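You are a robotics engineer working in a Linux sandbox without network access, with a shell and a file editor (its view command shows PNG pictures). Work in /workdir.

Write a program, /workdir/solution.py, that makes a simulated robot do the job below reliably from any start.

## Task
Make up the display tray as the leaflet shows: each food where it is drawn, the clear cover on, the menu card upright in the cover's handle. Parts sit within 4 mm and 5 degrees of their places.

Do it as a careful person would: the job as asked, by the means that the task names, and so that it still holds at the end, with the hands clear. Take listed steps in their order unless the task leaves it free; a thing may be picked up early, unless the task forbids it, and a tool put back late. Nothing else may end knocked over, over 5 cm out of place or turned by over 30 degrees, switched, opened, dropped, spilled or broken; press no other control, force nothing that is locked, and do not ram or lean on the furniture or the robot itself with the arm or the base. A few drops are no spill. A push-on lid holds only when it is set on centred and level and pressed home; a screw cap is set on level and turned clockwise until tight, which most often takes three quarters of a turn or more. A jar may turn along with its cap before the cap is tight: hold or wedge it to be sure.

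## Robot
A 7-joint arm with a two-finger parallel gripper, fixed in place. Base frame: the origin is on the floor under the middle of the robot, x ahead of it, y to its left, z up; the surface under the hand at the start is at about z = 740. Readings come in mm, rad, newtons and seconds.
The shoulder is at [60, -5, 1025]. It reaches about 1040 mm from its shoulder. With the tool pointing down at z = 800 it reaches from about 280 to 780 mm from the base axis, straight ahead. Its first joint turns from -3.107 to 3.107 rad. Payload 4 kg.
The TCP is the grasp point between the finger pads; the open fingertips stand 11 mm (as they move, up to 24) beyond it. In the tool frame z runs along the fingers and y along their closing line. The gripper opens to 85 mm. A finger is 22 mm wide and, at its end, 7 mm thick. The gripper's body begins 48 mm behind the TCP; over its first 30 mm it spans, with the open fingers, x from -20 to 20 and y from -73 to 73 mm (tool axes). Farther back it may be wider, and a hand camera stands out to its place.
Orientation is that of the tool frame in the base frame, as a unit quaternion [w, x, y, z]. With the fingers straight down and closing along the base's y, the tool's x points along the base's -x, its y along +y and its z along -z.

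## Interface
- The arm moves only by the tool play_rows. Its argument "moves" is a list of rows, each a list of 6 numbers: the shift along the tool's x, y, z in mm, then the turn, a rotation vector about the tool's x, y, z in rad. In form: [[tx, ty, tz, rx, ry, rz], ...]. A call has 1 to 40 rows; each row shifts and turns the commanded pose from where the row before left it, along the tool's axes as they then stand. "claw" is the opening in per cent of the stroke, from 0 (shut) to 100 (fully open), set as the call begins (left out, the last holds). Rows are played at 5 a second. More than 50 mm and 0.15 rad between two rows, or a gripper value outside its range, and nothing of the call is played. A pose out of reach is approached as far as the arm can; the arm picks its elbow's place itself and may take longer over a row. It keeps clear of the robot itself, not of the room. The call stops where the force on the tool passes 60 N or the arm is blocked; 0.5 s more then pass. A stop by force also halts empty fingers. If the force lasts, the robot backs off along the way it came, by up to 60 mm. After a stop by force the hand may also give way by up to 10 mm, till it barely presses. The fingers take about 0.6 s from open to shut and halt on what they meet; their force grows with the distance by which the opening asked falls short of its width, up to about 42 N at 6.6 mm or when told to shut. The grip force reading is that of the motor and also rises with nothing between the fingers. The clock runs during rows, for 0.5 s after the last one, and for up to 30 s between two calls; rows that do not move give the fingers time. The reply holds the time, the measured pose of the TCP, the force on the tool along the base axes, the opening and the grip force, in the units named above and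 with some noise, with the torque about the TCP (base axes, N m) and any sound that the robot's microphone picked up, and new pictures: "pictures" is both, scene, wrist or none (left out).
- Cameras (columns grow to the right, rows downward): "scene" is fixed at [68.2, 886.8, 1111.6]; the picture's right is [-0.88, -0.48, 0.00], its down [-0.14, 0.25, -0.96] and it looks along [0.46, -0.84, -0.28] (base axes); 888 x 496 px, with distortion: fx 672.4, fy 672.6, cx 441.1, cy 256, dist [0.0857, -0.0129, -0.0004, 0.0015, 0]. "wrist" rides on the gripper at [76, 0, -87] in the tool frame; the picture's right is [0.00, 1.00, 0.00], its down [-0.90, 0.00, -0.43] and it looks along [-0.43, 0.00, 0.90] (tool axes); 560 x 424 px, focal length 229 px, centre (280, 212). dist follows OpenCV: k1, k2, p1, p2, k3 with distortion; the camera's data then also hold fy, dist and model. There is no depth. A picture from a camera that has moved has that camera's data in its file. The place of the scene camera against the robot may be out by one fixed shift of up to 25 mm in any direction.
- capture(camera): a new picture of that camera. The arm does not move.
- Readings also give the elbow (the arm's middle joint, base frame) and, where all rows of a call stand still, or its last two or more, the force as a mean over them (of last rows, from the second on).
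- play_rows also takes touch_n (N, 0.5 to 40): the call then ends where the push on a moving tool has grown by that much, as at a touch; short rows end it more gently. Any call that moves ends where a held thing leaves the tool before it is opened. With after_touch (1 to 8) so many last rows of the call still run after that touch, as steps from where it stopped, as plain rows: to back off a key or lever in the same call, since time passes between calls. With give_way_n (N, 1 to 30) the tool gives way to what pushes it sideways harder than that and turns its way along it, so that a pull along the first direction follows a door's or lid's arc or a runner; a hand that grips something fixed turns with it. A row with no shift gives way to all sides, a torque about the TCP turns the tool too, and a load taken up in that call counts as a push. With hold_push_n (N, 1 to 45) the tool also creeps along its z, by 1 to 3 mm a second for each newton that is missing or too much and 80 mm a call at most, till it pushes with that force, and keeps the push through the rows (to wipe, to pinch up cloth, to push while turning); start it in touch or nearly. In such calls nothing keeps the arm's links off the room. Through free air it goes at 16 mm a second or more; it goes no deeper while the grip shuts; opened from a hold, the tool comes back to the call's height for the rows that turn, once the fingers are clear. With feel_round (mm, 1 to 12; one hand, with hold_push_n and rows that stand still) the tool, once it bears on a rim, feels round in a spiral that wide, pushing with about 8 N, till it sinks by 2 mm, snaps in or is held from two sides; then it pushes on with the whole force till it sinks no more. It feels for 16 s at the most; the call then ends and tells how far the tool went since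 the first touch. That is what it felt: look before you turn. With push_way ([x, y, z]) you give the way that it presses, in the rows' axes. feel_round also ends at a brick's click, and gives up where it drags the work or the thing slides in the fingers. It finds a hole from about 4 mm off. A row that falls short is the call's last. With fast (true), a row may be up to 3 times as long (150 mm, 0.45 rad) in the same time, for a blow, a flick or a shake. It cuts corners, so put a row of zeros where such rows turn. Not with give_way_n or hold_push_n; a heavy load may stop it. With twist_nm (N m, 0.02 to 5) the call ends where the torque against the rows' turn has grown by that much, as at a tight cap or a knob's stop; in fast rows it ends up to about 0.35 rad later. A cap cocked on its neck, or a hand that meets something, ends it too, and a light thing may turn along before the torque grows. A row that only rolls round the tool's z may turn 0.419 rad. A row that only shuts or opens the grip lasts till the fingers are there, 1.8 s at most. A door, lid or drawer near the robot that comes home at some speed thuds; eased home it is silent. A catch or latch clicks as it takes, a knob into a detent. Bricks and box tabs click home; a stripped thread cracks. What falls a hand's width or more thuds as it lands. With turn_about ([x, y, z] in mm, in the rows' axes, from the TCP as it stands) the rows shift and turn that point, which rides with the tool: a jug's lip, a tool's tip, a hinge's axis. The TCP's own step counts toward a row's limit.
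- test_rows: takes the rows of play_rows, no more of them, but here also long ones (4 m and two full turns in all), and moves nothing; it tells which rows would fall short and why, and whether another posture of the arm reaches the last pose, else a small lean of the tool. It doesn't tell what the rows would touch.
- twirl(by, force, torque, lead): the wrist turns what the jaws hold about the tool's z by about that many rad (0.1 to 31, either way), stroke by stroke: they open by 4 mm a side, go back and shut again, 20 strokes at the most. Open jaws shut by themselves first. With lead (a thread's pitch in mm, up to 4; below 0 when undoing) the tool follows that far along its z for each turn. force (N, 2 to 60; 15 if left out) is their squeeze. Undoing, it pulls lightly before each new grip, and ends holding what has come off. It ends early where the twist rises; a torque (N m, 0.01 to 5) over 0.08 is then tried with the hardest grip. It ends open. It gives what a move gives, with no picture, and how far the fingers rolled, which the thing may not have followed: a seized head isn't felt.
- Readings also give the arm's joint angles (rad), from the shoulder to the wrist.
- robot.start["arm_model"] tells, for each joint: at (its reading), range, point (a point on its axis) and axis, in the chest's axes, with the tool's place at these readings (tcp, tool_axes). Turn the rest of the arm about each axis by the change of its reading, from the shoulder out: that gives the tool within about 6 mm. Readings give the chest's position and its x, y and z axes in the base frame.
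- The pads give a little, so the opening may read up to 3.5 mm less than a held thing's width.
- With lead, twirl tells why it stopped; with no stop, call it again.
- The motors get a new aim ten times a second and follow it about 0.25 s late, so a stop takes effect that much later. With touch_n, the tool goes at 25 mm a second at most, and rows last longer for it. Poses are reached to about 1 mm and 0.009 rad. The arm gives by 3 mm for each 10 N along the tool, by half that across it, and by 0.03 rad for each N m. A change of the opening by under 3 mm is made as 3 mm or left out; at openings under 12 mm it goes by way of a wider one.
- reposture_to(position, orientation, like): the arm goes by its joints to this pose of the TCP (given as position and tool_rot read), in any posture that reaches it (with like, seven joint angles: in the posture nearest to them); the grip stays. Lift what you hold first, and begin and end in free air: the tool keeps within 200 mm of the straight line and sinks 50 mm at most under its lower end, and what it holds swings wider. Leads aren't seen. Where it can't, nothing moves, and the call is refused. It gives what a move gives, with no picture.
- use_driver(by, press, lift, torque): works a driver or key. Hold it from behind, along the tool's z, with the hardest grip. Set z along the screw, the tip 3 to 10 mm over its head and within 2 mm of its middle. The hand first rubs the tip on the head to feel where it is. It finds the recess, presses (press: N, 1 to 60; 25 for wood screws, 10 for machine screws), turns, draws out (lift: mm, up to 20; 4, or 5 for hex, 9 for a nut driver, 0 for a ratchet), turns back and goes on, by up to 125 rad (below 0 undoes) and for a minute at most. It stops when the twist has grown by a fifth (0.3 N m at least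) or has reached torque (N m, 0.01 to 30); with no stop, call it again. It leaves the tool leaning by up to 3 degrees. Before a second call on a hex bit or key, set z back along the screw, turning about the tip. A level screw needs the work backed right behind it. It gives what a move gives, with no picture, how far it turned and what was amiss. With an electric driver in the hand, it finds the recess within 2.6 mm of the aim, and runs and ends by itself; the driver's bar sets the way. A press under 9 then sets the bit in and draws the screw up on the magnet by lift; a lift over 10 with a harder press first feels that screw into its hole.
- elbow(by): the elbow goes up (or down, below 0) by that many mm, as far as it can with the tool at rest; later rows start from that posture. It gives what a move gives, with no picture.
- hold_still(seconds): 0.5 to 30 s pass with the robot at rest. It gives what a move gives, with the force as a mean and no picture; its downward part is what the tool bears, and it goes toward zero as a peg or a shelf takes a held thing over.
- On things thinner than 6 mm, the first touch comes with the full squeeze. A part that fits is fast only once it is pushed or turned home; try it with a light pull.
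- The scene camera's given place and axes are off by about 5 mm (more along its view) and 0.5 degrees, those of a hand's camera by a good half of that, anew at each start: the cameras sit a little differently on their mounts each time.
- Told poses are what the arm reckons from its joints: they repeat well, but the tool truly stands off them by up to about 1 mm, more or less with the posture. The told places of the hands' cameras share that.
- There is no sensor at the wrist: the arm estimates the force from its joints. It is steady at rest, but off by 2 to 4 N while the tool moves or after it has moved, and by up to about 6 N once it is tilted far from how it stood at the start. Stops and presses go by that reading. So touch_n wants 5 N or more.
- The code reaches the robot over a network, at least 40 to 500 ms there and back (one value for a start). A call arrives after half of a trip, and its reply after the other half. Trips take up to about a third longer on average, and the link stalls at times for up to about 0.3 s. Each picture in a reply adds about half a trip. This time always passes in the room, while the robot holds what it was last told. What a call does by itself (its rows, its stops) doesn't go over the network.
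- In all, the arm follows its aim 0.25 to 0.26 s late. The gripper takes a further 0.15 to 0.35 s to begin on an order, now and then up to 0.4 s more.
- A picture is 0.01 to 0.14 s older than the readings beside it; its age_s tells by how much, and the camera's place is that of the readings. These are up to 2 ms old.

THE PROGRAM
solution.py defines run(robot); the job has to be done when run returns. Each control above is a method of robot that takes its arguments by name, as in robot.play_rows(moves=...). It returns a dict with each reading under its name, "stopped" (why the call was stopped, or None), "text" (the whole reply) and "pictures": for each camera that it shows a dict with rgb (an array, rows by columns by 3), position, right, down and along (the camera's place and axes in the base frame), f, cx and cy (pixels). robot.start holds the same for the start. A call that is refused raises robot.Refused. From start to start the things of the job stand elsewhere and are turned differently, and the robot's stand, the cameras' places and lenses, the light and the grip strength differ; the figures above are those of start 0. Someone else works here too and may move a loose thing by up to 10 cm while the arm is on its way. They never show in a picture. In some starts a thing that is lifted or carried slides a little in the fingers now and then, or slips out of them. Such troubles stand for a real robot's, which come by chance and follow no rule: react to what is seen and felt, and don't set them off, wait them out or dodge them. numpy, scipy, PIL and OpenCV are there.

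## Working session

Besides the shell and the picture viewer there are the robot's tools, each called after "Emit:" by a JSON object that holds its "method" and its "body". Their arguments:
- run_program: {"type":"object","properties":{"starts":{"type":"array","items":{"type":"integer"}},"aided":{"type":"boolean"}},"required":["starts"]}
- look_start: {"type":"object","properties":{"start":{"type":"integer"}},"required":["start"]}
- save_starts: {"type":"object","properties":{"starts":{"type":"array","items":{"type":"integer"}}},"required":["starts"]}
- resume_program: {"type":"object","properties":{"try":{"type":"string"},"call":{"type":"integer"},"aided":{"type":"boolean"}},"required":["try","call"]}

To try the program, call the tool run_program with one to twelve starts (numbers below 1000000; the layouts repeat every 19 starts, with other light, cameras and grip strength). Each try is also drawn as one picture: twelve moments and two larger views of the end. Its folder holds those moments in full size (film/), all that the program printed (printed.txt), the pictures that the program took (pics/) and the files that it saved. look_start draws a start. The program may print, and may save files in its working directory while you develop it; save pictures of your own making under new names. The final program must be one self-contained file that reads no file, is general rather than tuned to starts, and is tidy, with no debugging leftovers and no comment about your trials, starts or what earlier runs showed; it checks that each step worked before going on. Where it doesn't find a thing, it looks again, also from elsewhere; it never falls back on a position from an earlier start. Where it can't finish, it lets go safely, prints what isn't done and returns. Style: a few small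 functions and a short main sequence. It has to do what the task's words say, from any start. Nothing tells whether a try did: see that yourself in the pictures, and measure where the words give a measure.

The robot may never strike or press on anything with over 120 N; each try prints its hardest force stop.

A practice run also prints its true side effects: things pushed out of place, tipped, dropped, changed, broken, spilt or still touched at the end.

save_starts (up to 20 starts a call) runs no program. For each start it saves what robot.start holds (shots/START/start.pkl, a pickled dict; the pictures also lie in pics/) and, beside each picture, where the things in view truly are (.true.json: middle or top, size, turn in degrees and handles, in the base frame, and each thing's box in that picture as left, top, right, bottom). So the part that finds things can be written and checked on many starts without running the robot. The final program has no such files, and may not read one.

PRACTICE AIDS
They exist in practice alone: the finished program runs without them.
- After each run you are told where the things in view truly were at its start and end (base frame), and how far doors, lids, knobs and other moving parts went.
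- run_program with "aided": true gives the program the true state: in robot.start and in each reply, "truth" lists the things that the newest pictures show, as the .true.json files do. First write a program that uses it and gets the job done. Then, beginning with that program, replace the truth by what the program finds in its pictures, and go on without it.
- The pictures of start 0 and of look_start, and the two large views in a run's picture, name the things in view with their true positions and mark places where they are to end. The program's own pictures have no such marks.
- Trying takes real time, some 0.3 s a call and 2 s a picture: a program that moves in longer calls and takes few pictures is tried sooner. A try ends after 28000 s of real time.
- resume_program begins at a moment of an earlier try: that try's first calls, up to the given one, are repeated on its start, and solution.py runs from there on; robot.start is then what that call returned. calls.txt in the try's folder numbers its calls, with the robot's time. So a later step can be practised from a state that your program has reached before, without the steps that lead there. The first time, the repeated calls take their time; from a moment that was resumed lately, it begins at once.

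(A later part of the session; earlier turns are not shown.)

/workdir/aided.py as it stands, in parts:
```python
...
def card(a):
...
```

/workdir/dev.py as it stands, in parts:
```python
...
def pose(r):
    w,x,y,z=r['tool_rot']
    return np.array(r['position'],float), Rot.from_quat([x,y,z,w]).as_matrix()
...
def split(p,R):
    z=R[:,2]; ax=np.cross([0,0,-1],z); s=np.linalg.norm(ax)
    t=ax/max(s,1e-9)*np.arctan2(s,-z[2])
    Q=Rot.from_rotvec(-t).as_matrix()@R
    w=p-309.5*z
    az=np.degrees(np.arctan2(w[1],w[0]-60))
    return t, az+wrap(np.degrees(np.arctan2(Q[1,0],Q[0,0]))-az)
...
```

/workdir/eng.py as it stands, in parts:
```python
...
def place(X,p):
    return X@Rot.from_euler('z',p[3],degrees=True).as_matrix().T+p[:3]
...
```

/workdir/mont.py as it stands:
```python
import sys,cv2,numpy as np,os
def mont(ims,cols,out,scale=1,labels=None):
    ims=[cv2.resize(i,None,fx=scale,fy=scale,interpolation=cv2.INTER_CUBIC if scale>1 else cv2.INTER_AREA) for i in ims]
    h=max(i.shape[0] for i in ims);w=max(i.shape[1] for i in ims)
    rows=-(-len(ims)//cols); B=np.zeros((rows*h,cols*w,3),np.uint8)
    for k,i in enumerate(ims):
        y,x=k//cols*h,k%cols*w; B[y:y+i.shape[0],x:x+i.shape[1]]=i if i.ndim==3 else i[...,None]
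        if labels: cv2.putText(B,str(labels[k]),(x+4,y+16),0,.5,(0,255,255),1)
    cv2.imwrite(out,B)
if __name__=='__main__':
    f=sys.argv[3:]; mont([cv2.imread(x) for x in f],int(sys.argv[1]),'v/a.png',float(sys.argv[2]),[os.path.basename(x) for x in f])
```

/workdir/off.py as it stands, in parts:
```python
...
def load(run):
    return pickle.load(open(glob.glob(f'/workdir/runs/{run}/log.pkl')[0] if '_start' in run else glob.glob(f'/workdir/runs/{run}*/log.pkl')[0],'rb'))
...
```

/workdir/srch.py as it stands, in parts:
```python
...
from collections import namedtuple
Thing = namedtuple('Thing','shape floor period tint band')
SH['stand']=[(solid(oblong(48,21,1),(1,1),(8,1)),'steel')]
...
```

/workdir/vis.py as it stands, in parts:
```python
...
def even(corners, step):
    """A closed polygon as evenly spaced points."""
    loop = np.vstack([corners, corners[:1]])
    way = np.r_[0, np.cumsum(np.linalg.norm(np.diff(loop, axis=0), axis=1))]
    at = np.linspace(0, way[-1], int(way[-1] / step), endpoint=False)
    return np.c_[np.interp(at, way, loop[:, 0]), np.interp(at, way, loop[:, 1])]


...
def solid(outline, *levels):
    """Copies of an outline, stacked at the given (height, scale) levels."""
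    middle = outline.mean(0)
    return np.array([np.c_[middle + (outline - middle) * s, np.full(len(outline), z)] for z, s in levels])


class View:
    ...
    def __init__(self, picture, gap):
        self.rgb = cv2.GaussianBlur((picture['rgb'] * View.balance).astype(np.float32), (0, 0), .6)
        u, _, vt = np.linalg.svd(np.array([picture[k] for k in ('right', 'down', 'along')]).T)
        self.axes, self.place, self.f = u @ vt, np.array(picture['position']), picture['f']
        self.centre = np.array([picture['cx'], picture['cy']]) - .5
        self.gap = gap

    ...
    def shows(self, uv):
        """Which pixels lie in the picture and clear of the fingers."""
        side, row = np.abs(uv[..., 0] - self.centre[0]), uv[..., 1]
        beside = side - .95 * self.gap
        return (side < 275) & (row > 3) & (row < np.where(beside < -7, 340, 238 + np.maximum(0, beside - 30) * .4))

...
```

```bash
cd /workdir && cat > prog.py <<'E'
"""Makes up the display tray as its leaflet shows: the foods, then the cover, then the menu card.

Lengths are in mm, angles in degrees. A pose is x, y, z, yaw, roll, pitch. A thing's origin is the
middle of its underside; a hand pose without roll and pitch has the fingers straight down.
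"""
from collections import namedtuple
from itertools import product

import cv2
import numpy as np
from scipy.spatial.transform import Rotation

TABLE = 740
SHOULDER = np.array([60, 0, 1025])
WRIST = 309.5                        # from the wrist's centre to the TCP
REACH = 724                          # from the shoulder to the wrist's centre
CAMERA = np.array([76, 0, -87])      # in the tool frame
STROKE = 85
TRIES = 7


class Unfinished(Exception):
    """A step cannot be done."""


# ---------------------------------------------------------------- geometry

def wrap(angle, period=360):
    return (angle + period / 2) % period - period / 2


def pose_of(x=0, y=0, z=0, yaw=0, roll=0, pitch=0):
    return np.array([x, y, z, yaw, roll, pitch], float)


def turn(yaw, roll=0, pitch=0):
    return Rotation.from_euler('ZXY', [yaw, roll, pitch], degrees=True).as_matrix()


def placed(points, pose):
    return points @ turn(*pose[3:]).T + pose[:3]


def within(base, local):
    """A pose given in the frame of a level base, in the robot's frame."""
    return np.r_[base[:3] + turn(base[3]) @ local[:3], base[3] + local[3], local[4:]]


def relative(base, pose):
    """The inverse of within."""
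    return np.r_[(pose[:3] - base[:3]) @ turn(base[3]), pose[3] - base[3], pose[4:]]


def apart(a, b):
    return np.linalg.norm(a[:2] - b[:2])


def azimuth(point):
    return np.degrees(np.arctan2(point[1] - SHOULDER[1], point[0] - SHOULDER[0]))


def evenly(corners, step):
    """A closed polygon as evenly spaced points."""
    loop = np.vstack([corners, corners[:1]])
    way = np.r_[0, np.cumsum(np.linalg.norm(np.diff(loop, axis=0), axis=1))]
    at = np.linspace(0, way[-1], int(way[-1] / step), endpoint=False)
    return np.c_[np.interp(at, way, loop[:, 0]), np.interp(at, way, loop[:, 1])]


def oblong(a, b, radius, x=0, y=0, step=2):
    """The outline of a rounded rectangle with the half sides a and b."""
    t = np.linspace(0, np.pi / 2, 7)
    arc = np.c_[a - radius + radius * np.cos(t), b - radius + radius * np.sin(t)]
    return evenly(np.vstack([arc, arc[::-1] * [-1, 1], -arc, arc[::-1] * [1, -1]]), step) + [x, y]


def star(radii, x=0):
    """An outline from its radii, counter-clockwise from the x axis."""
    t = np.arange(len(radii)) * 2 * np.pi / len(radii)
    return evenly(np.c_[np.cos(t), np.sin(t)] * np.array(radii)[:, None], 1.5) + [x, 0]


def solid(outline, *levels):
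    """Copies of an outline, stacked at the given (height, scale) levels."""
    middle = outline.mean(0)
    return np.array([np.c_[middle + (outline - middle) * scale, np.full(len(outline), z)] for z, scale in levels])


# ---------------------------------------------------------------- the things and the leaflet

# shape: solids, each with the kind of edge that it shows; floor: where it stands at first; period: its
# symmetry about z; tint: log(red / green), log(blue / green) in a band that wide inside its outline
Look = namedtuple('Look', 'shape floor period tint band', defaults=[99])
# width between the pads, opening that holds it unharmed, play on letting go, yaw of the hand,
# x and z of the point between the pads, height of the fingertips
Hold = namedtuple('Hold', 'width squeeze play yaw x z tips')

FRITTER_RADII = [
    24.9, 26.8, 27.1, 27.3, 26.8, 26.9, 26.3, 25.5, 25.2, 25.3, 24.3, 26.2, 26.4, 27.8, 28.4, 27.9, 27.8, 28.9, 28.5, 27.9,
    27.8, 26.6, 27.2, 25.6, 26.5, 26.8, 25.9, 25.6, 25.8, 25.4, 24.6, 25.1, 25.6, 24.5, 25.4, 25.9, 27.7, 27.2, 27.1, 25.5]
CHICKEN_RADII = [
    30.7, 30.9, 29.7, 29.8, 27.0, 25.7, 24.3, 22.8, 22.9, 22.5, 22.3, 23.1, 24.0, 26.4, 28.7, 28.8, 29.0, 28.0, 27.0, 28.4,
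    28.5, 28.2, 30.1, 29.0, 30.5, 29.1, 27.9, 25.9, 24.0, 22.9, 20.4, 19.5, 20.0, 20.4, 20.4, 21.5, 22.9, 24.1, 25.7, 30.4]
STEEL = (.01, -.03)
LOOKS = {
    'tray': Look([(solid(oblong(147.8, 107.8, 18, step=3), (45, 1)), 'steel')], TABLE, 180, STEEL),
    'stand': Look([(solid(oblong(48, 21, 1), (1, 1), (8, 1)), 'steel')], TABLE, 180, STEEL, 8),
    'cover': Look([(solid(oblong(153.6, 113.6, 25, step=5), (1.5, 1), (12, 1)), 'blue'),
                   (solid(oblong(44, 11, .5), (42, 1), (72, 1)), 'blue')], TABLE, 180, (-.4, .42), 8),
    'fritter': Look([(solid(star(FRITTER_RADII), (0, .66), (4.2, .94), (11, 1), (17.5, .9), (22, .5)), 'warm')],
                    TABLE + 4, 360, (.41, -.58)),
    'rice': Look([(solid(oblong(39.2, 27.4, 19), (0, .76), (6, .87), (19, 1), (32, .87), (38, .76)), 'any')],
                 TABLE + 4, 180, (.02, -.08)),
    'chicken': Look([(solid(star(CHICKEN_RADII, -6), (0, .72), (6.2, .82), (15.5, 1), (24, .89), (30, .5)), 'warm'),
                     (solid(oblong(5.5, 6.5, 4, 30.6, 1.3), (11, .7), (16, 1), (21, .7)), 'any')],
                    TABLE + 4, 360, (.35, -.33)),
    'tempeh': Look([(solid(oblong(29.4, 13.1, 7.7), (0, .72), (3.3, .89), (9.5, 1), (15.7, .89), (19, .72)), 'warm')],
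                   TABLE + 4, 180, (.3, -.57)),
    'melon': Look([(solid(oblong(20.5, 26.6, 1), (.5, 1), (25.5, 1)), 'any'),
                   (solid(oblong(20.3, 23, 1, y=-3.5), (.5, 1), (25.5, 1)), 'warm')], TABLE + 4, 360, (.9, .05)),
    'corn': Look([(solid(star([21.7, 23.2] * 14), (3.7, 1), (31, 1), (34, .95)), 'warm')], TABLE + 4, 360 / 14, (.15, -.75)),
}
WELLS = [(solid(oblong(*well, step=5), (45, 1)), 'dark') for well in (
    (82.8, 50.4, 20, -53.8, 46.2), (50.4, 50.4, 50.4, 86.2, 46),
    (44.2, 42.1, 20, -92.4, -54.5), (41.4, 42.1, 20, 0, -54.5), (44.2, 42.1, 20, 92.4, -54.5))]
CARD_HEADINGS = [(placed(solid(oblong(34.3, 7.5, .5, y=52.5), (1.5, 1)), pose_of(yaw=yaw, roll=90)), 'warm')
                 for yaw in (0, 180)]
HOLDS = {
    'fritter': Hold(50, 38, 2.5, -5, 0, 11, 5),
    'rice': Hold(54, 49, 2.5, 0, 0, 19, 10),
    'chicken': Hold(46, 42.3, 2.5, -2, -7, 15, 8),
    'tempeh': Hold(26, 22.3, 2.5, 0, 0, 12, 9),
    'melon': Hold(41, 36.3, 2.5, 90, 0, 15, 9),
    'corn': Hold(46, 41, 2.5, 0, 0, 27, 22),
    'cover': Hold(22, 0, 16, 0, 0, 60, 48),
    'card': Hold(3, 0, 20, 0, 0, 47, 35),
}

# The foods in the leaflet's order, with their places in the tray. The tray's x runs along it, its y
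# toward the long and the round well.
FOODS = {
    'fritter': pose_of(-13.3, 43.7, 3, 90),
    'rice': pose_of(-88, 43, 3, 90),
    'chicken': pose_of(83.7, 44.5, 3, 150),
    'inner tempeh': pose_of(-89, -34, 3),
    'outer tempeh': pose_of(-89, -66, 3),
    'melon': pose_of(89, -51, 3, 180),
    'corn': pose_of(0, -51, 3, 180 / 14),
}
# No finger fits between the two tempeh, nor between them and the wall: the inner one is set down
# short of its place and pushed there, the outer one is let go just over its place.
LANDINGS = {'inner tempeh': pose_of(y=-8.5), 'outer tempeh': pose_of(z=10)}
COVER_ON_TRAY = pose_of(z=37)
CARD_IN_STAND = pose_of(z=8)
CARD_IN_COVER = pose_of(z=58)


def kind(name):
    return name.split()[-1]


# ---------------------------------------------------------------- seeing

class View:
    """A picture of the hand camera. The mount's error and the white balance are common to all views."""
    mount = np.zeros(6)
    balance = np.ones(3)

    def __init__(self, picture, gap):
        self.rgb = cv2.GaussianBlur(picture['rgb'].astype(np.float32), (0, 0), .6)
        u, _, vt = np.linalg.svd(np.array([picture[k] for k in ('right', 'down', 'along')]).T)
        self.axes, self.place, self.f = u @ vt, np.array(picture['position']), picture['f']
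        self.centre = np.array([picture['cx'], picture['cy']]) - .5
        self.gap = gap

    def project(self, points, mount=None):
        mount = View.mount if mount is None else mount
        seen = ((points - self.place) @ self.axes - mount[:3]) @ turn(*mount[3:])
        return seen[..., :2] / np.maximum(seen[..., 2:], 1) * self.f + self.centre

    def sample(self, pixels):
        rgb = cv2.remap(self.rgb, pixels.astype(np.float32), None, cv2.INTER_CUBIC, borderMode=cv2.BORDER_REPLICATE)
        return np.maximum(rgb, 0) * View.balance

    def shows(self, pixels):
        """Which pixels lie in the picture and clear of the fingers."""
        side, row = np.abs(pixels[..., 0] - self.centre[0]), pixels[..., 1]
        beside = side - .95 * self.gap
        return (side < 275) & (row > 3) & (row < np.where(beside < -7, 340, 238 + np.maximum(0, beside - 30) * .4))


def hue(rgb):
    shade = np.log(rgb + 8)
    return shade[..., ::2] - shade[..., 1:2]


def white_balance(views):
    """Gains that give the green table top its usual hue."""
    rgb = np.concatenate([view.rgb[:240:4, ::4].reshape(-1, 3) for view in views])
    green = (hue(rgb).sum(1) < -.2) & (rgb[:, 1] > 25)
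    if not green.any():
        return np.ones(3)
    red, blue = np.exp([-.16, -.15] - np.median(hue(rgb[green]), 0))
    return np.array([red, 1, blue])


def plan_view(look, view, z, step):
    """The view as seen from above at height z: the grid, its edges' directions and its likeness to the tint."""
    grid = view.place[:2] + step * (np.indices((400, 400))[::-1].transpose(1, 2, 0) - 200)
    pixels = view.project(np.dstack([grid, np.full(grid.shape[:2], z)]))
    rgb, tint = view.sample(pixels), np.array(look.tint)
    depth = np.clip(hue(rgb) @ tint / (tint @ tint), .6, 1.3)[..., None]
    like = np.exp(-((hue(rgb) - depth * tint) ** 2).sum(2) / (.07 + .08 * np.linalg.norm(tint)) ** 2)
    layers = cv2.GaussianBlur(np.dstack([rgb, 100 * like]), (0, 0), 1)
    slope = np.gradient(layers, axis=1) + 1j * np.gradient(layers, axis=0)
    edge = (slope ** 2).sum(2) / ((np.abs(slope) ** 2).sum(2) + 150)
    field = np.dstack([edge.real, edge.imag, like]) * view.shows(pixels)[..., None]
    return grid, cv2.GaussianBlur(field.astype(np.float32), (0, 0), .7)


def stencil(outline, band):
    """Weights for a plan view's three layers that answer to an outline (in grid steps)."""
    half = int(np.abs(outline).max()) + 8
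    mask = cv2.fillPoly(np.zeros((2 * half + 1,) * 2, np.uint8), [np.int32((outline + half) * 16)], 1, shift=4)
    depth = cv2.distanceTransform(mask, cv2.DIST_L2, 5) - cv2.distanceTransform(1 - mask, cv2.DIST_L2, 5)
    soft = cv2.GaussianBlur(mask.astype(np.float32), (0, 0), .8)
    rim = (np.gradient(soft, axis=1) + 1j * np.gradient(soft, axis=0)) ** 2
    rim /= np.abs(rim).sum()
    inner, outer = (depth > 0) & (depth < band + 1), (depth < -1) & (depth > -6)
    return np.float32([rim.real, rim.imag, inner / inner.sum() - .5 * outer / outer.sum()])


def search(look, view, floor):
    """The three rough poses, with their scores, at which a thing's outline and tint match a view best."""
    rings = look.shape[0][0]
    outline = rings[len(rings) // 2]
    size, z = np.linalg.norm(outline[:, :2], axis=1).max(), floor + outline[0, 2]
    step = max(size / 36, (view.place[2] - z) / view.f)
    grid, field = plan_view(look, view, z, step)
    yaws = np.arange(0, look.period, 150 * step / size)
    scores = [sum(cv2.filter2D(field[..., k], -1, weights, borderType=cv2.BORDER_CONSTANT) for k, weights in
                  enumerate(stencil((outline @ turn(yaw).T)[:, :2] / step, look.band / step))) for yaw in yaws]
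    best, found = np.max(scores, 0), []
    for _ in range(3):
        at = np.unravel_index(best.argmax(), best.shape)
        found.append((float(best[at]), pose_of(*grid[at], floor, yaws[np.argmax([s[at] for s in scores])])))
        best[np.linalg.norm(grid - grid[at], axis=2) < .8 * size] = -1
    return found


def edge_offsets(view, pixels, normals, cue, span):
    """How many pixels out along each normal the best edge of that kind lies; NaN where there is none."""
    steps = np.arange(-span - 2.5, span + 2.6, .25)
    line = view.sample(pixels[:, None] + normals[:, None] * steps[:, None])
    drop = line[:, 6:-14] - line[:, 14:-6]
    strength = np.linalg.norm(drop, axis=2)
    if cue in ('steel', 'dark'):
        strength = drop @ ((2, -4, 2) if cue == 'steel' else (-.6, -.6, -.6))
    elif cue in ('warm', 'blue'):
        warmth = (line[..., 0] - line[..., 2]) / (line.sum(2) + 30)
        strength *= np.clip((warmth[:, :-20] - warmth[:, 20:]) / (.16 if cue == 'warm' else -.12), 0, 1)
    best = strength.argmax(1)
    return np.where((strength.max(1) > 10) & (best > 0) & (best < strength.shape[1] - 1), steps[10:-10][best], np.nan)


def match(shape, pose, view, span):
    """One row for each point of a shape's outline in a view: the point, its pixel, normal and edge offset."""
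    rows = [np.zeros((0, 8))]
    for rings, cue in shape:
        pixels = view.project(placed(rings, pose))
        along = (np.roll(pixels, -1, 1) - np.roll(pixels, 1, 1)).mean(0)
        normals = along[:, ::-1] * [-1, 1] / (np.linalg.norm(along, axis=1, keepdims=True) + 1e-9)
        facing = ((pixels - pixels.mean(1, keepdims=True)) * normals).sum() > 0
        outermost = (pixels * normals).sum(2).argmax(0), np.arange(len(normals))
        seen = view.shows(pixels[outermost])
        if facing and seen.any():
            points, pixels, normals = rings[outermost][seen], pixels[outermost][seen], normals[seen]
            rows.append(np.c_[points, pixels, normals, edge_offsets(view, pixels, normals, cue, span)])
    return np.vstack(rows)


def support(rows, pose, view):
    """The share of an outline that lies on edges, in the direction where that share is least."""
    hit = np.abs(rows[:, 7]) < .6 + .5 * view.f / np.linalg.norm(pose[:3] - view.place)
    normals = rows[:, 5:7]
    have, full = normals[hit].T @ normals[hit], normals.T @ normals + 2 * np.eye(2)
    return np.linalg.eigvals(np.linalg.solve(full, have)).real.min()


def fit(shape, guess, views, slack, spans=(6, 4, 2.5, 2, 2)):
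    """Draws a shape onto the edges in some views; returns its pose and its support in the worst view.

    slack tells how far each number of the pose may be out. Six more numbers free the camera's mount too.
    """
    start = np.r_[guess, View.mount]
    free, x = np.flatnonzero(slack), start.copy()
    stiffness = np.array(slack, float)[free] ** -2

    def misses(x):
        return np.concatenate([((view.project(placed(m[:, :3], x[:6]), x[6:]) - m[:, 3:5]) * m[:, 5:7]).sum(1) - m[:, 7]
                               for view, m in zip(views, found)])

    for span in spans:
        matches = [match(shape, x[:6], view, span) for view in views]
        found = [m[np.isfinite(m[:, 7])] for m in matches]
        miss, step = misses(x), np.zeros(len(free))
        slope = np.array([(misses(x + .05 * np.eye(12)[k]) - miss) / .05 for k in free]).T
        for _ in range(5):
            weighted = slope.T / (1 + ((miss + slope @ step) / (span / 4)) ** 2)
            step = -np.linalg.solve(weighted @ slope + np.diag(stiffness), weighted @ miss + stiffness * (x - start)[free])
        x[free] += step
        View.mount = x[6:].copy()
    return x[:6], min(support(m, x, view) for view, m in zip(views, matches))
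E
cat > dd2.py <<'E'
import pickle,numpy as np,cv2,os
from prog import *
from mont import mont
np.set_printoptions(suppress=True,precision=2,linewidth=170)
def V(d): return View(d,d['gap'])
def tagged(D,*t): return [d for d in D if d['tag'] in t]
def tr(d,n,near=None):
    T=[np.r_[p[:4],0,0]+pose_of(yaw=90*(n=='stand')) for m,p in d['truth'] if m==n]
    if not T: return None
    return T[0] if near is None else min(T,key=lambda p:np.linalg.norm(p[:3]-near[:3]))
def data(s):
    D=pickle.load(open(f'/workdir/ds/{s}.pkl','rb')); View.balance=white_balance([V(d) for d in tagged(D,'survey')])
    m=np.load(f'/workdir/ds/cal{s}.npy'); View.mount=np.r_[m[:3],m[5],m[3],m[4]]
    return D
def draw(v,shape,pose,box=None,z=2):
    im=np.ascontiguousarray((v.rgb*View.balance)[...,::-1].clip(0,255).astype(np.uint8)); o=np.zeros(2)
    if box:
        c=v.project(placed(np.concatenate([r.reshape(-1,3) for r,_ in shape]).mean(0),pose)); o=np.round(c-np.array(box)/2); im=cv2.warpAffine(im,np.float32([[1,0,-o[0]],[0,1,-o[1]]]),box)
    im=cv2.resize(im,None,fx=z,fy=z,interpolation=cv2.INTER_CUBIC)
    for m in match(shape,pose,v,2): cv2.circle(im,tuple(np.round((m[3:5]-o+.5)*z-.5).astype(int)),0,(255,255,0) if abs(m[7])<1 else (255,0,255),2 if z>=2 else 1)
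    return im
E
cat > t.py <<'E'
from dd2 import *
R={}
for s in range(19):
    D=data(s)
    for d in D:
        t=d['tag']; n,_,k=t.partition(':'); v=V(d); jobs=[]
        if t=='tray' or k in('over','placed') and n!='card': jobs.append('tray')
        if k in('top','hover','placed','over') : jobs.append(n if n!='card' else 'stand' if k in('top','hover') else 'cover')
        for m in jobs:
            p=tr(d,m,d['tcp'])
            if p is None or (m!='tray' and apart(p,d['tcp'])>120): continue
            p1,q=fit(LOOKS[m].shape,p,[v],[5,5,0,5,0,0]); e=relative(p,p1)
            mv=max(fit(LOOKS[m].shape,within(p,pose_of(*o)),[v],[5,5,0,5,0,0])[1] for o in((15,0),(0,15),(-30,0),(0,-30)))
            R.setdefault((m,t if m!='tray' or n in('cover','tray') else k),[]).append(np.r_[q,mv,e[[0,1,3]]])
for k,o in sorted(R.items()): o=np.array(o); print('%-8s%-15s'%k,len(o),'q',np.percentile(o[:,0],[0,10,50]),'moved',np.percentile(o[:,1],[50,100]),'err mean',o[:,2:].mean(0),'sd',o[:,2:].std(0))
E
OMP_NUM_THREADS=1 python3 t.py
```

```text
chicken chicken:hover   19 q [0.42 0.47 0.55] moved [0.2  0.27] err mean [-0.3  -0.42 -0.6 ] sd [0.76 0.66 0.47]
chicken chicken:over    19 q [0.36 0.4  0.46] moved [0.14 0.22] err mean [-0.47 -0.18 -0.42] sd [0.91 0.91 0.91]
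chicken chicken:placed  19 q [0.49 0.56 0.65] moved [0.15 0.2 ] err mean [ 0.01 -0.01  0.27] sd [0.83 0.66 0.89]
chicken chicken:top     19 q [0.74 0.78 0.81] moved [0.09 0.14] err mean [-0.19  0.06 -0.29] sd [0.62 0.65 0.4 ]
corn    corn:hover      19 q [0.63 0.66 0.82] moved [0.05 0.88] err mean [-0.22  0.5   0.18] sd [0.76 0.46 0.54]
corn    corn:over       18 q [0.41 0.44 0.55] moved [0.1  0.21] err mean [-0.49  0.76  0.11] sd [0.74 0.64 0.68]
corn    corn:placed     18 q [0.37 0.47 0.65] moved [0.13 0.23] err mean [-0.46  0.25 -0.14] sd [0.8  0.74 1.18]
corn    corn:top        19 q [0.69 0.77 0.85] moved [0.04 0.07] err mean [-0.52  0.59  0.11] sd [0.8  0.63 0.36]
cover   card:over       19 q [0.47 0.61 0.7 ] moved [0.25 0.53] err mean [ 0.12 -0.13  0.02] sd [0.7  0.56 0.25]
cover   card:placed     13 q [0.67 0.8  0.84] moved [0.25 0.31] err mean [ 0.34 -0.02  0.05] sd [0.71 0.99 0.15]
cover   cover:hover     20 q [0.77 0.81 0.92] moved [0.2  0.33] err mean [ 0.56 -0.03  0.07] sd [0.79 0.71 0.41]
cover   cover:over      18 q [0.41 0.65 0.8 ] moved [0.31 0.8 ] err mean [ 0.33 -0.02  0.07] sd [0.83 0.8  0.45]
cover   cover:placed    18 q [0.91 0.93 0.95] moved [0.2  0.26] err mean [ 0.16 -0.08 -0.02] sd [0.76 0.63 0.27]
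cover   cover:top       21 q [0.9  0.92 0.96] moved [0.13 0.22] err mean [ 0.63 -0.13  0.08] sd [0.66 0.79 0.35]
fritter fritter:hover   19 q [0.65 0.68 0.77] moved [0.03 0.73] err mean [ 0.24  0.21 -0.1 ] sd [0.73 0.76 0.75]
fritter fritter:over    18 q [0.2  0.25 0.41] moved [0.13 0.39] err mean [0.41 0.78 2.32] sd [0.86 1.25 2.81]
fritter fritter:placed  18 q [0.49 0.68 0.79] moved [0.12 0.18] err mean [ 0.05  0.11 -0.3 ] sd [0.73 0.82 0.44]
fritter fritter:top     19 q [0.77 0.82 0.94] moved [0.02 0.07] err mean [0.08 0.12 0.2 ] sd [1.   0.76 0.41]
melon   melon:hover     19 q [0.5  0.56 0.65] moved [0.41 0.5 ] err mean [-0.03  0.13  0.21] sd [0.69 0.83 0.39]
melon   melon:over      19 q [0.37 0.38 0.51] moved [0.16 0.46] err mean [0.14 0.37 0.17] sd [0.65 0.65 0.51]
melon   melon:placed    19 q [0.56 0.61 0.76] moved [0.28 0.47] err mean [ 0.34  0.08 -0.07] sd [1.04 0.61 0.31]
melon   melon:top       19 q [0.79 0.87 0.93] moved [0.48 0.53] err mean [-0.1   0.05  0.14] sd [0.69 0.75 0.4 ]
rice    rice:hover      19 q [0.7  0.76 0.85] moved [0.36 0.45] err mean [0.02 0.11 0.19] sd [0.78 0.84 0.4 ]
rice    rice:over       19 q [0.37 0.48 0.55] moved [0.34 0.44] err mean [ 1.07 -0.25 -0.46] sd [0.9  0.61 3.29]
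rice    rice:placed     19 q [0.26 0.49 0.72] moved [0.39 0.5 ] err mean [ 0.01  0.13 -0.17] sd [0.55 0.61 0.92]
rice    rice:top        19 q [0.61 0.73 0.8 ] moved [0.38 0.46] err mean [ 0.33 -0.3   0.13] sd [0.82 0.62 0.45]
stand   card:hover      19 q [0.44 0.47 0.5 ] moved [0.33 0.55] err mean [ 0.23 -0.45 -0.1 ] sd [0.94 0.89 0.28]
stand   card:top        19 q [0.48 0.48 0.5 ] moved [0.21 0.39] err mean [-0.15 -0.45 -0.1 ] sd [1.14 0.82 0.29]
tempeh  tempeh:hover    41 q [0.26 0.85 0.9 ] moved [0.08 0.38] err mean [ 0.11 -0.06  0.67] sd [0.88 0.68 0.47]
tempeh  tempeh:over     36 q [0.22 0.43 0.52] moved [0.09 0.41] err mean [ 0.67 -0.02 -0.06] sd [0.95 0.62 2.1 ]
tempeh  tempeh:placed   36 q [0.37 0.47 0.71] moved [0.36 0.82] err mean [ 0.25 -0.07  0.3 ] sd [0.9  0.76 0.52]
tempeh  tempeh:top      41 q [0.34 0.56 0.71] moved [0.13 0.4 ] err mean [0.04 0.02 0.49] sd [0.79 0.72 0.4 ]
tray    cover:over      19 q [0.03 0.35 0.39] moved [0.39 0.75] err mean [0.18 0.12 0.04] sd [1.22 0.78 0.19]
tray    cover:placed    19 q [0.04 0.05 0.35] moved [0.34 0.43] err mean [ 2.24 -0.69 -0.07] sd [6.66 6.26 1.16]
tray    over            133 q [0.   0.37 0.82] moved [0.17 0.79] err mean [-0.06  0.18 -0.09] sd [1.07 1.06 0.34]
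tray    placed          133 q [0.31 0.56 0.82] moved [0.22 0.82] err mean [-0.06  0.25  0.05] sd [0.88 0.92 0.32]
tray    tray            76 q [0.39 0.83 0.96] moved [0.13 0.98] err mean [-0.17  0.2  -0.  ] sd [0.71 0.57 0.24]
```

```bash
cd /workdir && cat > t.py <<'E'
from dd2 import *
ims=[];L=[]
def add(s,tag,m,box,z,k=0):
    D=data(s); d=tagged(D,tag)[k]; v=V(d); p1,q=fit(LOOKS[m].shape,tr(d,m,d['tcp']+turn(0)@[0,0,0]),[v],[5,5,0,5,0,0]); ims.append(draw(v,LOOKS[m].shape,p1,box,z)); L.append(f'{s} {tag} {q:.2f}')
for s in (3,7,13): add(s,'card:top','stand',(150,100),3)
for s in (3,):add(s,'card:hover','stand',(150,100),3)
for s in (3,7,10,13): add(s,'tempeh:top','tempeh',(150,100),3)
for s in (3,7,10,13): add(s,'cover:over','tray',(560,374),.8)
mont(ims,4,'v/a.png',1,L)
E
python3 t.py
```

```text
(no output)
```

View /workdir/v/a.png

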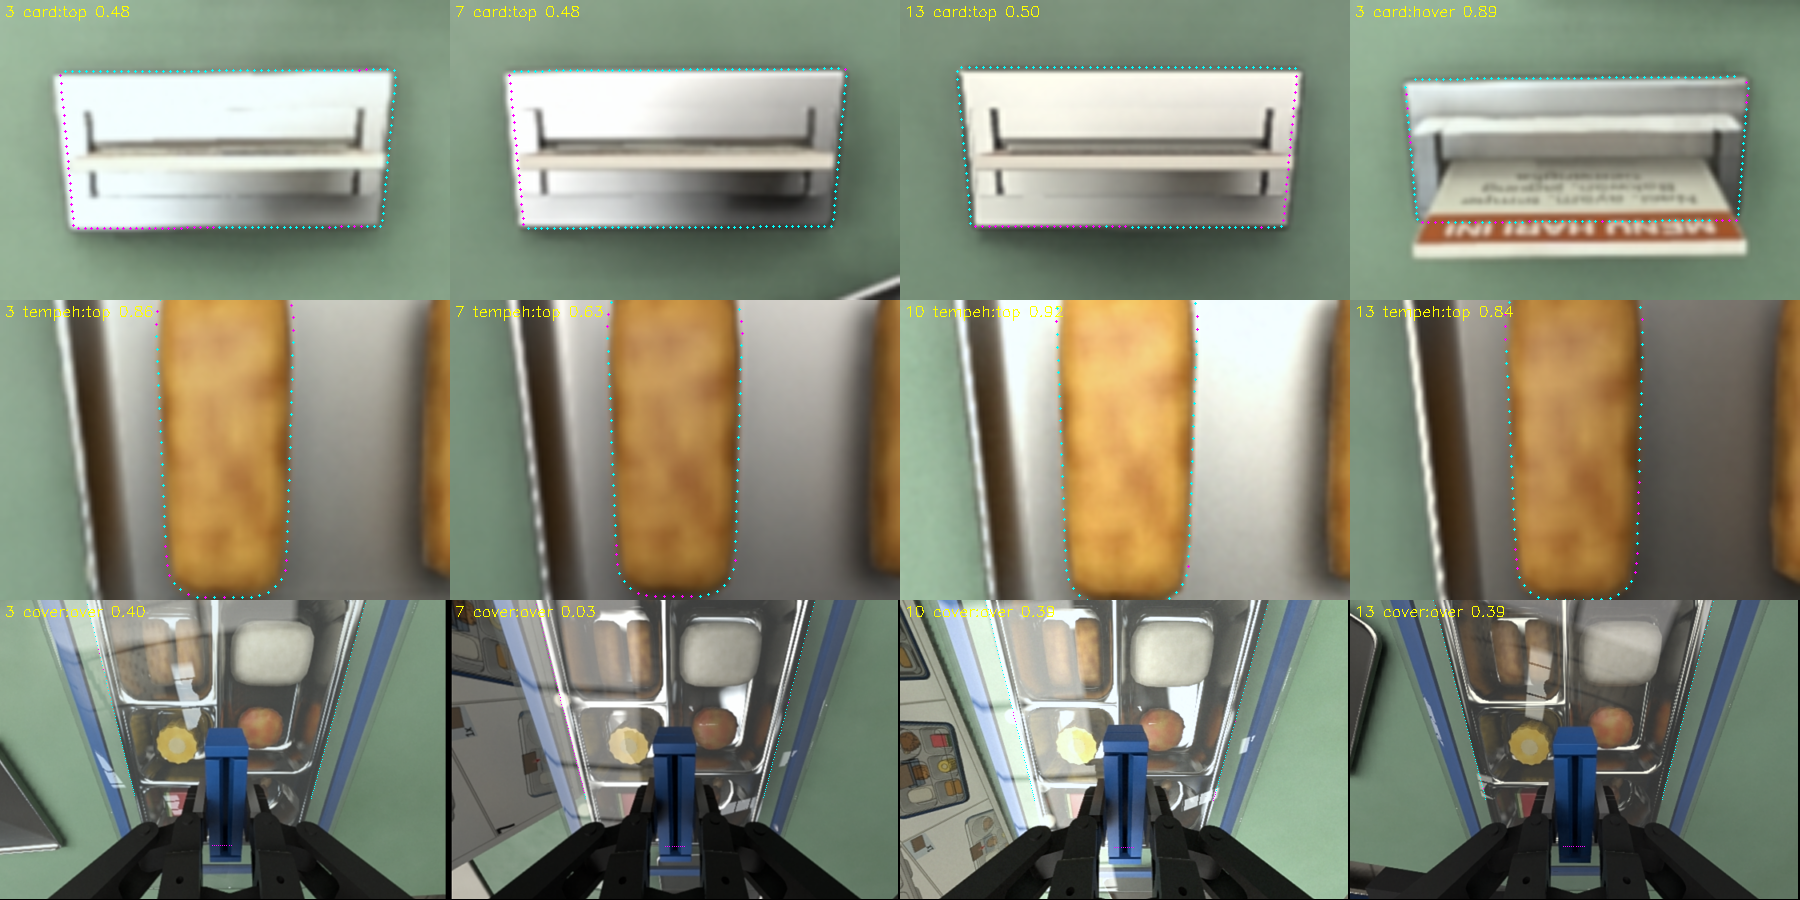

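```bash
cd /workdir && cat > learn2.py <<'E'
from dd2 import *
def gather(name,tags,runs=range(19)):
    G=[]
    for s in runs:
        D=data(s)
        for t in tags:
            for d in tagged(D,t)[:1]:
                p=tr(d,name,d['tcp'])
                if p is not None and min(q[4] for m,q in d['truth'] if m==name)<3:
                    v=V(d); v.rgb*=View.balance.astype(np.float32); G.append([v,View.mount.copy(),p,t,s])
    View.balance=np.ones(3); return G
def score(sh,G):
    e=[]
    for v,m,p,t,s in G:
        View.mount=m; p1,q=fit(sh,p,[v],[5,5,0,5,0,0],(3,2)); e.append(np.nan_to_num(abs(match(sh,p1,v,2)[:,7]),nan=9).clip(0,1.2).mean())
    return np.mean(e)
def descend(build,x,step,G,rounds=3):
    x=np.array(x,float); step=np.array(step,float); best=score(build(*x),G); print(round(best,3))
    for r in range(rounds):
        for k in np.flatnonzero(step):
            for sg in (1,-1):
                moved=False
                for _ in range(6):
                    y=x.copy(); y[k]+=sg*step[k]; c=score(build(*y),G)
                    if c<best-1e-4: x,best,moved=y,c,True
                    else: break
                if moved: break
        step/=2; print(x.round(2).tolist(),round(best,3),flush=True)
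    return x
E
cat > t.py <<'E'
from learn2 import *
G=gather('stand',['card:top','card:hover'])
descend(lambda a,b,z:[(solid(oblong(a,b,1),(1,1),(z,1)),'steel')],[49.5,21.7,5],[.4,.4,1],G)
E
cat > t2.py <<'E'
from learn2 import *
G=gather('tempeh',['tempeh:top','tempeh:hover','tempeh:placed'],range(0,19,2))
def b(a,b,r,c1,c2,z):
    L=[(0,c2),(z,c1),(9.5,0),(19-z,c1),(19,c2)]; o=oblong(a,b,r)
    return [(np.array([np.c_[o*[1-c/a,1-c/b],np.full(len(o),h)] for h,c in L]),'warm')]
print(score(LOOKS['tempeh'].shape,G))
descend(b,[29,13.1,7.7,1.4,3.7,3.3],[.3,.2,1,.5,.6,1],G)
descend(lambda a,b,r,c1,c2,z:[(solid(oblong(a,b,r),(0,c2),(z,c1),(9.5,1),(19-z,c1),(19,c2)),'warm')],[29,13.1,7.7,.89,.72,3.3],[.3,.2,1,.02,.04,1],G)
E
export OMP_NUM_THREADS=1; (python3 t.py > a.out &  python3 t2.py > b.out; wait); cat a.out b.out; grep -h pushed runs/017*/printed.txt runs/019*/printed.txt; grep -h -A1 'tempeh' runs/019*/printed.txt | grep placed | cut -c1-140
```

```text
0.429
[49.5, 21.7, 5.0] 0.429
[49.7, 21.7, 4.5] 0.42
[49.8, 21.7, 4.25] 0.417
nan
nan
[29.0, 13.1, 7.7, 1.4, 3.7, 3.3] nan
[29.0, 13.1, 7.7, 1.4, 3.7, 3.3] nan
[29.0, 13.1, 7.7, 1.4, 3.7, 3.3] nan
nan
[29.0, 13.1, 7.7, 0.89, 0.72, 3.3] nan
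[29.0, 13.1, 7.7, 0.89, 0.72, 3.3] nan
[29.0, 13.1, 7.7, 0.89, 0.72, 3.3] nan
   pushed [ -89.4  -33.9    3.  -180.     0. ] tray [0. 0. 0.]
   pushed [ -88.7  -34.9    3.  -180.     0. ] tray [0. 0. 0.]
   pushed [ -89.6  -33.8    3.  -179.     0. ] tray [0. 0. 0.]
   pushed [-89.5 -34.7   3.    0.    0. ] tray [0. 0. 0.]
   pushed [-87.6 -33.5   3.    0.    0. ] tray [0. 0. 0.]
   pushed [ -88.7  -36.3    3.  -180.     0. ] tray [0. 0. 0.]
   pushed [ -90.   -34.8    3.  -179.     0. ] tray [0. 0. 0.]
   pushed [ -89.7  -33.6    3.  -180.     0. ] tray [0. 0. 0.]
   pushed [ -90.6  -34.4    3.  -180.     0. ] tray [0. 0. 0.]
   pushed [ -88.  -35.    3. -180.    0.] tray [0. 0. 0.]
   pushed [-89.5 -35.7   3.    0.    0. ] tray [0. 0. 0.]
tempeh  t0 p0 (24.8, 7.4) (24.8, 6.5) (-0 1 0 0 0) (-0 1 -1 0 2) F-1 placed (1 -2 0 0 0) tray (0 0 0)
tempeh  t0 p0 (24.8, 7.7) (24.8, 7.2) (1 0 0 0 0) (1 0 0 0 0) F-1 placed (1 -0 0 0 0) tray (1 0 0)
melon   t90 p0 (38.8, 6.3) (38.8, 6.4) (1 0 0 0 0) (0 -0 -1 0 0) F-0 placed (-0 0 0 0 0) tray (0 0 0)
tempeh  t0 p0 (24.5, 9.8) (24.5, 9.7) (1 0 0 0 0) (-1 0 0 0 0) F-2 placed (-0 -0 0 0 0) tray (0 0 0)
tempeh  t0 p0 (24.8, 8.9) (24.8, 8.7) (0 0 0 0 0) (-1 0 -1 0 0) F0 placed (-1 -0 0 0 0) tray (0 1 0)
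melon   t90 p0 (38.5, 7.0) (38.5, 7.5) (-0 1 0 0 0) (-1 0 0 0 0) F-1 placed (0 -1 0 0 0) tray (0 0 0)
tempeh  t0 p0 (24.9, 7.1) (24.9, 8.1) (1 -0 1 0 0) (-0 0 1 0 1) F2 placed (0 0 0 0 0) tray (0 0 0)
tempeh  t0 p0 (24.9, 8.0) (24.9, 7.8) (0 0 0 0 0) (-1 -0 -1 0 0) F2 placed (0 -0 0 0 0) tray (0 1 0)
melon   t90 p0 (38.7, 5.9) (38.7, 5.5) (-0 -1 0 0 0) (0 0 0 0 0) F0 placed (2 0 0 0 0) tray (0 0 0)
tempeh  t0 p0 (24.4, 11.2) (24.4, 10.9) (1 1 0 0 0) (-1 -0 -1 0 0) F-2 placed (-2 0 0 0 0) tray (0 0 0)
tempeh  t0 p0 (24.8, 8.8) (24.8, 9.4) (0 0 -1 0 0) (-1 0 0 0 1) F-0 placed (-1 -0 0 0 0) tray (0 0 0)
melon   t270 p0 (38.8, 8.3) (38.8, 8.4) (0 0 0 0 0) (-1 -0 -1 0 0) F-2 placed (-1 2 0 0 0) tray (0 0 0)
tempeh  t0 p0 (24.8, 6.3) (24.8, 6.0) (0 0 0 0 0) (1 -0 0 0 0) F-0 placed (1 -0 0 0 0) tray (0 0 0)
tempeh  t0 p0 (24.8, 6.2) (24.8, 5.9) (-1 0 0 0 1) (-1 -0 -1 0 1) F-0 placed (-1 -1 0 0 0) tray (0 0 0)
melon   t90 p0 (38.8, 7.3) (38.8, 7.9) (2 -1 0 0 0) (1 -0 0 0 0) F-0 placed (1 0 0 0 0) tray (0 0 0)
tempeh  t0 p0 (24.8, 4.6) (24.4, 4.6) (1 0 0 0 0) (1 0 0 0 0) F-2 placed (-0 -0 0 0 0) tray (0 0 0)
tempeh  t0 p0 (24.1, 3.9) (24.1, 4.2) (0 0 -2 0 60) (-0 0 -1 0 59) F-0 placed (1 2 -3 0 60) tray (0 0 0)
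melon   t90 p0 (38.7, 7.2) (38.7, 7.0) (0 -1 -1 0 0) (1 2 0 0 0) F1 placed (2 1 0 0 0) tray (0 0 0)/workdir/learn2.py:15: RuntimeWarning: Mean of empty slice.
  View.mount=m; p1,q=fit(sh,p,[v],[5,5,0,5,0,0],(3,2)); e.append(np.nan_to_num(abs(match(sh,p1,v,2)[:,7]),nan=9).clip(0,1.2).mean())
numpy/_core/_methods.py:144: RuntimeWarning: invalid value encountered in scalar divide
  ret = ret.dtype.type(ret / rcount)
```

```bash
cd /workdir && sed -i 's/if p is not None and min/if p is not None and apart(p,d["tcp"])<110 and min/' learn2.py && sed -i "s/solid(oblong(48, 21, 1), (1, 1), (8, 1))/solid(oblong(49.8, 21.8, 1), (1, 1), (4, 1))/" prog.py && OMP_NUM_THREADS=1 python3 t2.py; python3 - <<'E'
import numpy as np
d=np.load('/workdir/leafout.npz'); print({k:(d[k].shape,d[k].mean(0).round(1)) for k in d})
E
cat off.py | head -30
```

```text
0.3726790450928383
0.447
[29.6, 13.1, 7.7, 1.9, 3.1, 3.3] 0.397
[29.6, 13.1, 8.2, 2.4, 3.1, 3.3] 0.393
[29.6, 13.1, 8.2, 2.4, 2.95, 3.3] 0.391
0.438
[29.6, 13.1, 7.7, 0.89, 0.76, 3.3] 0.378
[29.45, 13.1, 7.7, 0.89, 0.8, 3.3] 0.367
[29.45, 13.1, 7.7, 0.89, 0.81, 3.3] 0.367
{'F': ((113, 2), array([-13.6,  42. ])), 'C': ((102, 2), array([91. , 38.3])), 'B': ((15, 2), array([55.3, 59.5]))}
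import pickle,numpy as np,cv2,glob
from scipy.spatial.transform import Rotation as Rot
from mont import mont
np.set_printoptions(suppress=True,precision=2,linewidth=160)
def load(run):
    return pickle.load(open(glob.glob(f'/workdir/runs/{run}/log.pkl')[0] if '_start' in run else glob.glob(f'/workdir/runs/{run}*/log.pkl')[0],'rb'))
def pics(L,tag=None):
    return [r['pictures']['wrist'] for r in L if r.get('pictures') and 'wrist' in r['pictures'] and (tag is None or r.get('tag')==tag)]
def axes(d,cal=np.zeros(6)):
    R=np.array([d['right'],d['down'],d['along']]).T
    u,_,vt=np.linalg.svd(R);R=u@vt
    return d['position']+R@cal[:3], R@Rot.from_rotvec(cal[3:6]).as_matrix()
def proj(d,X,cal=np.zeros(6)):
    c,R=axes(d,cal); x=(X-c)@R
    return x[...,:2]/x[...,2:]*d['f']+[d['cx']-.5,d['cy']-.5]
def ortho(d,c,yaw,z,W,H,S,cal=np.zeros(6)):
    """top view in the thing's frame: x right, y up"""
    a=np.radians(yaw); u,v=np.meshgrid((np.arange(int(W*S))+.5)/S-W/2,H/2-(np.arange(int(H*S))+.5)/S)
    X=np.stack([c[0]+u*np.cos(a)-v*np.sin(a),c[1]+u*np.sin(a)+v*np.cos(a),z+0*u],-1)
    q=proj(d,X,cal).astype(np.float32)
    return cv2.remap(np.ascontiguousarray(d['rgb'][...,::-1]),q[...,0],q[...,1],cv2.INTER_CUBIC)
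```

```bash
cd /workdir && sed -i "s/oblong(29.4, 13.1, 7.7), (0, .72), (3.3, .89), (9.5, 1), (15.7, .89), (19, .72)/oblong(29.4, 13.1, 7.7), (0, .8), (3.3, .89), (9.5, 1), (15.7, .89), (19, .8)/" prog.py && cat > t.py <<'E'
from dd2 import *
from scipy.optimize import least_squares
from scipy.spatial import cKDTree
d=np.load('leafout.npz'); ims=[]
for n,pts in (('fritter',d['F']),('chicken',np.vstack([d['C'],d['B']]))):
    M=np.vstack([evenly(r[len(r)//2][:,:2],.1) for r,_ in LOOKS[n].shape]); T=cKDTree(M); res=[]
    for y in range(0,360,10):
        f=lambda x:T.query(((pts-x[:2])@turn(x[2])[:2,:2])/x[3])[0]
        r=least_squares(f,[*FOODS[n][:2],y,1],loss='cauchy',f_scale=.7,x_scale=[1,1,2,.02]); res.append((round(r.cost,1),*r.x.round(2).tolist()))
    res.sort(); u=[res[0]]
    for r in res:
        if all(abs(wrap(r[3]-v[3]))>5 for v in u): u.append(r)
    print(n,u[:3]); x=u[0][1:]
    im=np.zeros((600,600,3),np.uint8); g=lambda p:tuple(np.int32((p-FOODS[n][:2])*[7,-7]+300))
    for p in pts: cv2.circle(im,g(p),2,(0,255,255),-1)
    for p in M*x[3]@turn(x[2])[:2,:2].T+x[:2]: cv2.circle(im,g(p),0,(255,255,255),-1)
    ims.append(im)
mont(ims,2,'v/a.png',.7)
E
python3 t.py
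```

```text
fritter [(np.float64(7.7), -13.15, 43.15, 90.56, 0.98), (np.float64(25.5), -14.36, 42.46, 260.67, 0.98), (np.float64(25.6), -14.12, 42.31, 281.52, 0.99)]
chicken [(np.float64(0.1), 14105.5, 6890.05, 309.55, 760.44), (np.float64(0.1), 18897.54, 8629.02, -27.93, 712.11), (np.float64(0.5), 163.21, 1998.62, 269.18, 78.83)]
```

View /workdir/v/a.png

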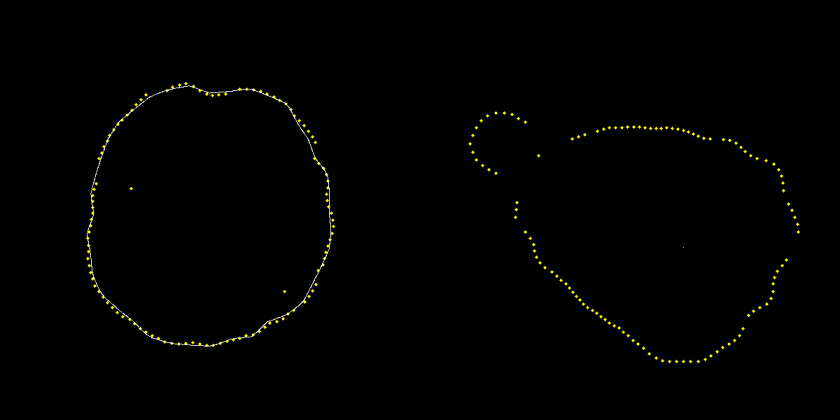

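```bash
cd /workdir && sed -i 's/x_scale=\[1,1,2,.02\])/x_scale=[1,1,2,.02],bounds=([-200,-200,-99,.95],[200,200,500,1.05]))/; s/round(r.cost,1)/float(round(r.cost,1))/' t.py && python3 t.py
```

```text
fritter [(7.7, -13.15, 43.16, 90.71, 0.98), (25.5, -14.32, 42.45, 261.35, 0.98), (25.6, -14.13, 42.3, 281.48, 0.99)]
chicken [(12.7, 84.14, 44.24, 150.08, 0.98), (68.8, 88.56, 37.74, 296.04, 1.05), (74.6, 94.03, 37.86, 3.46, 1.05)]
```

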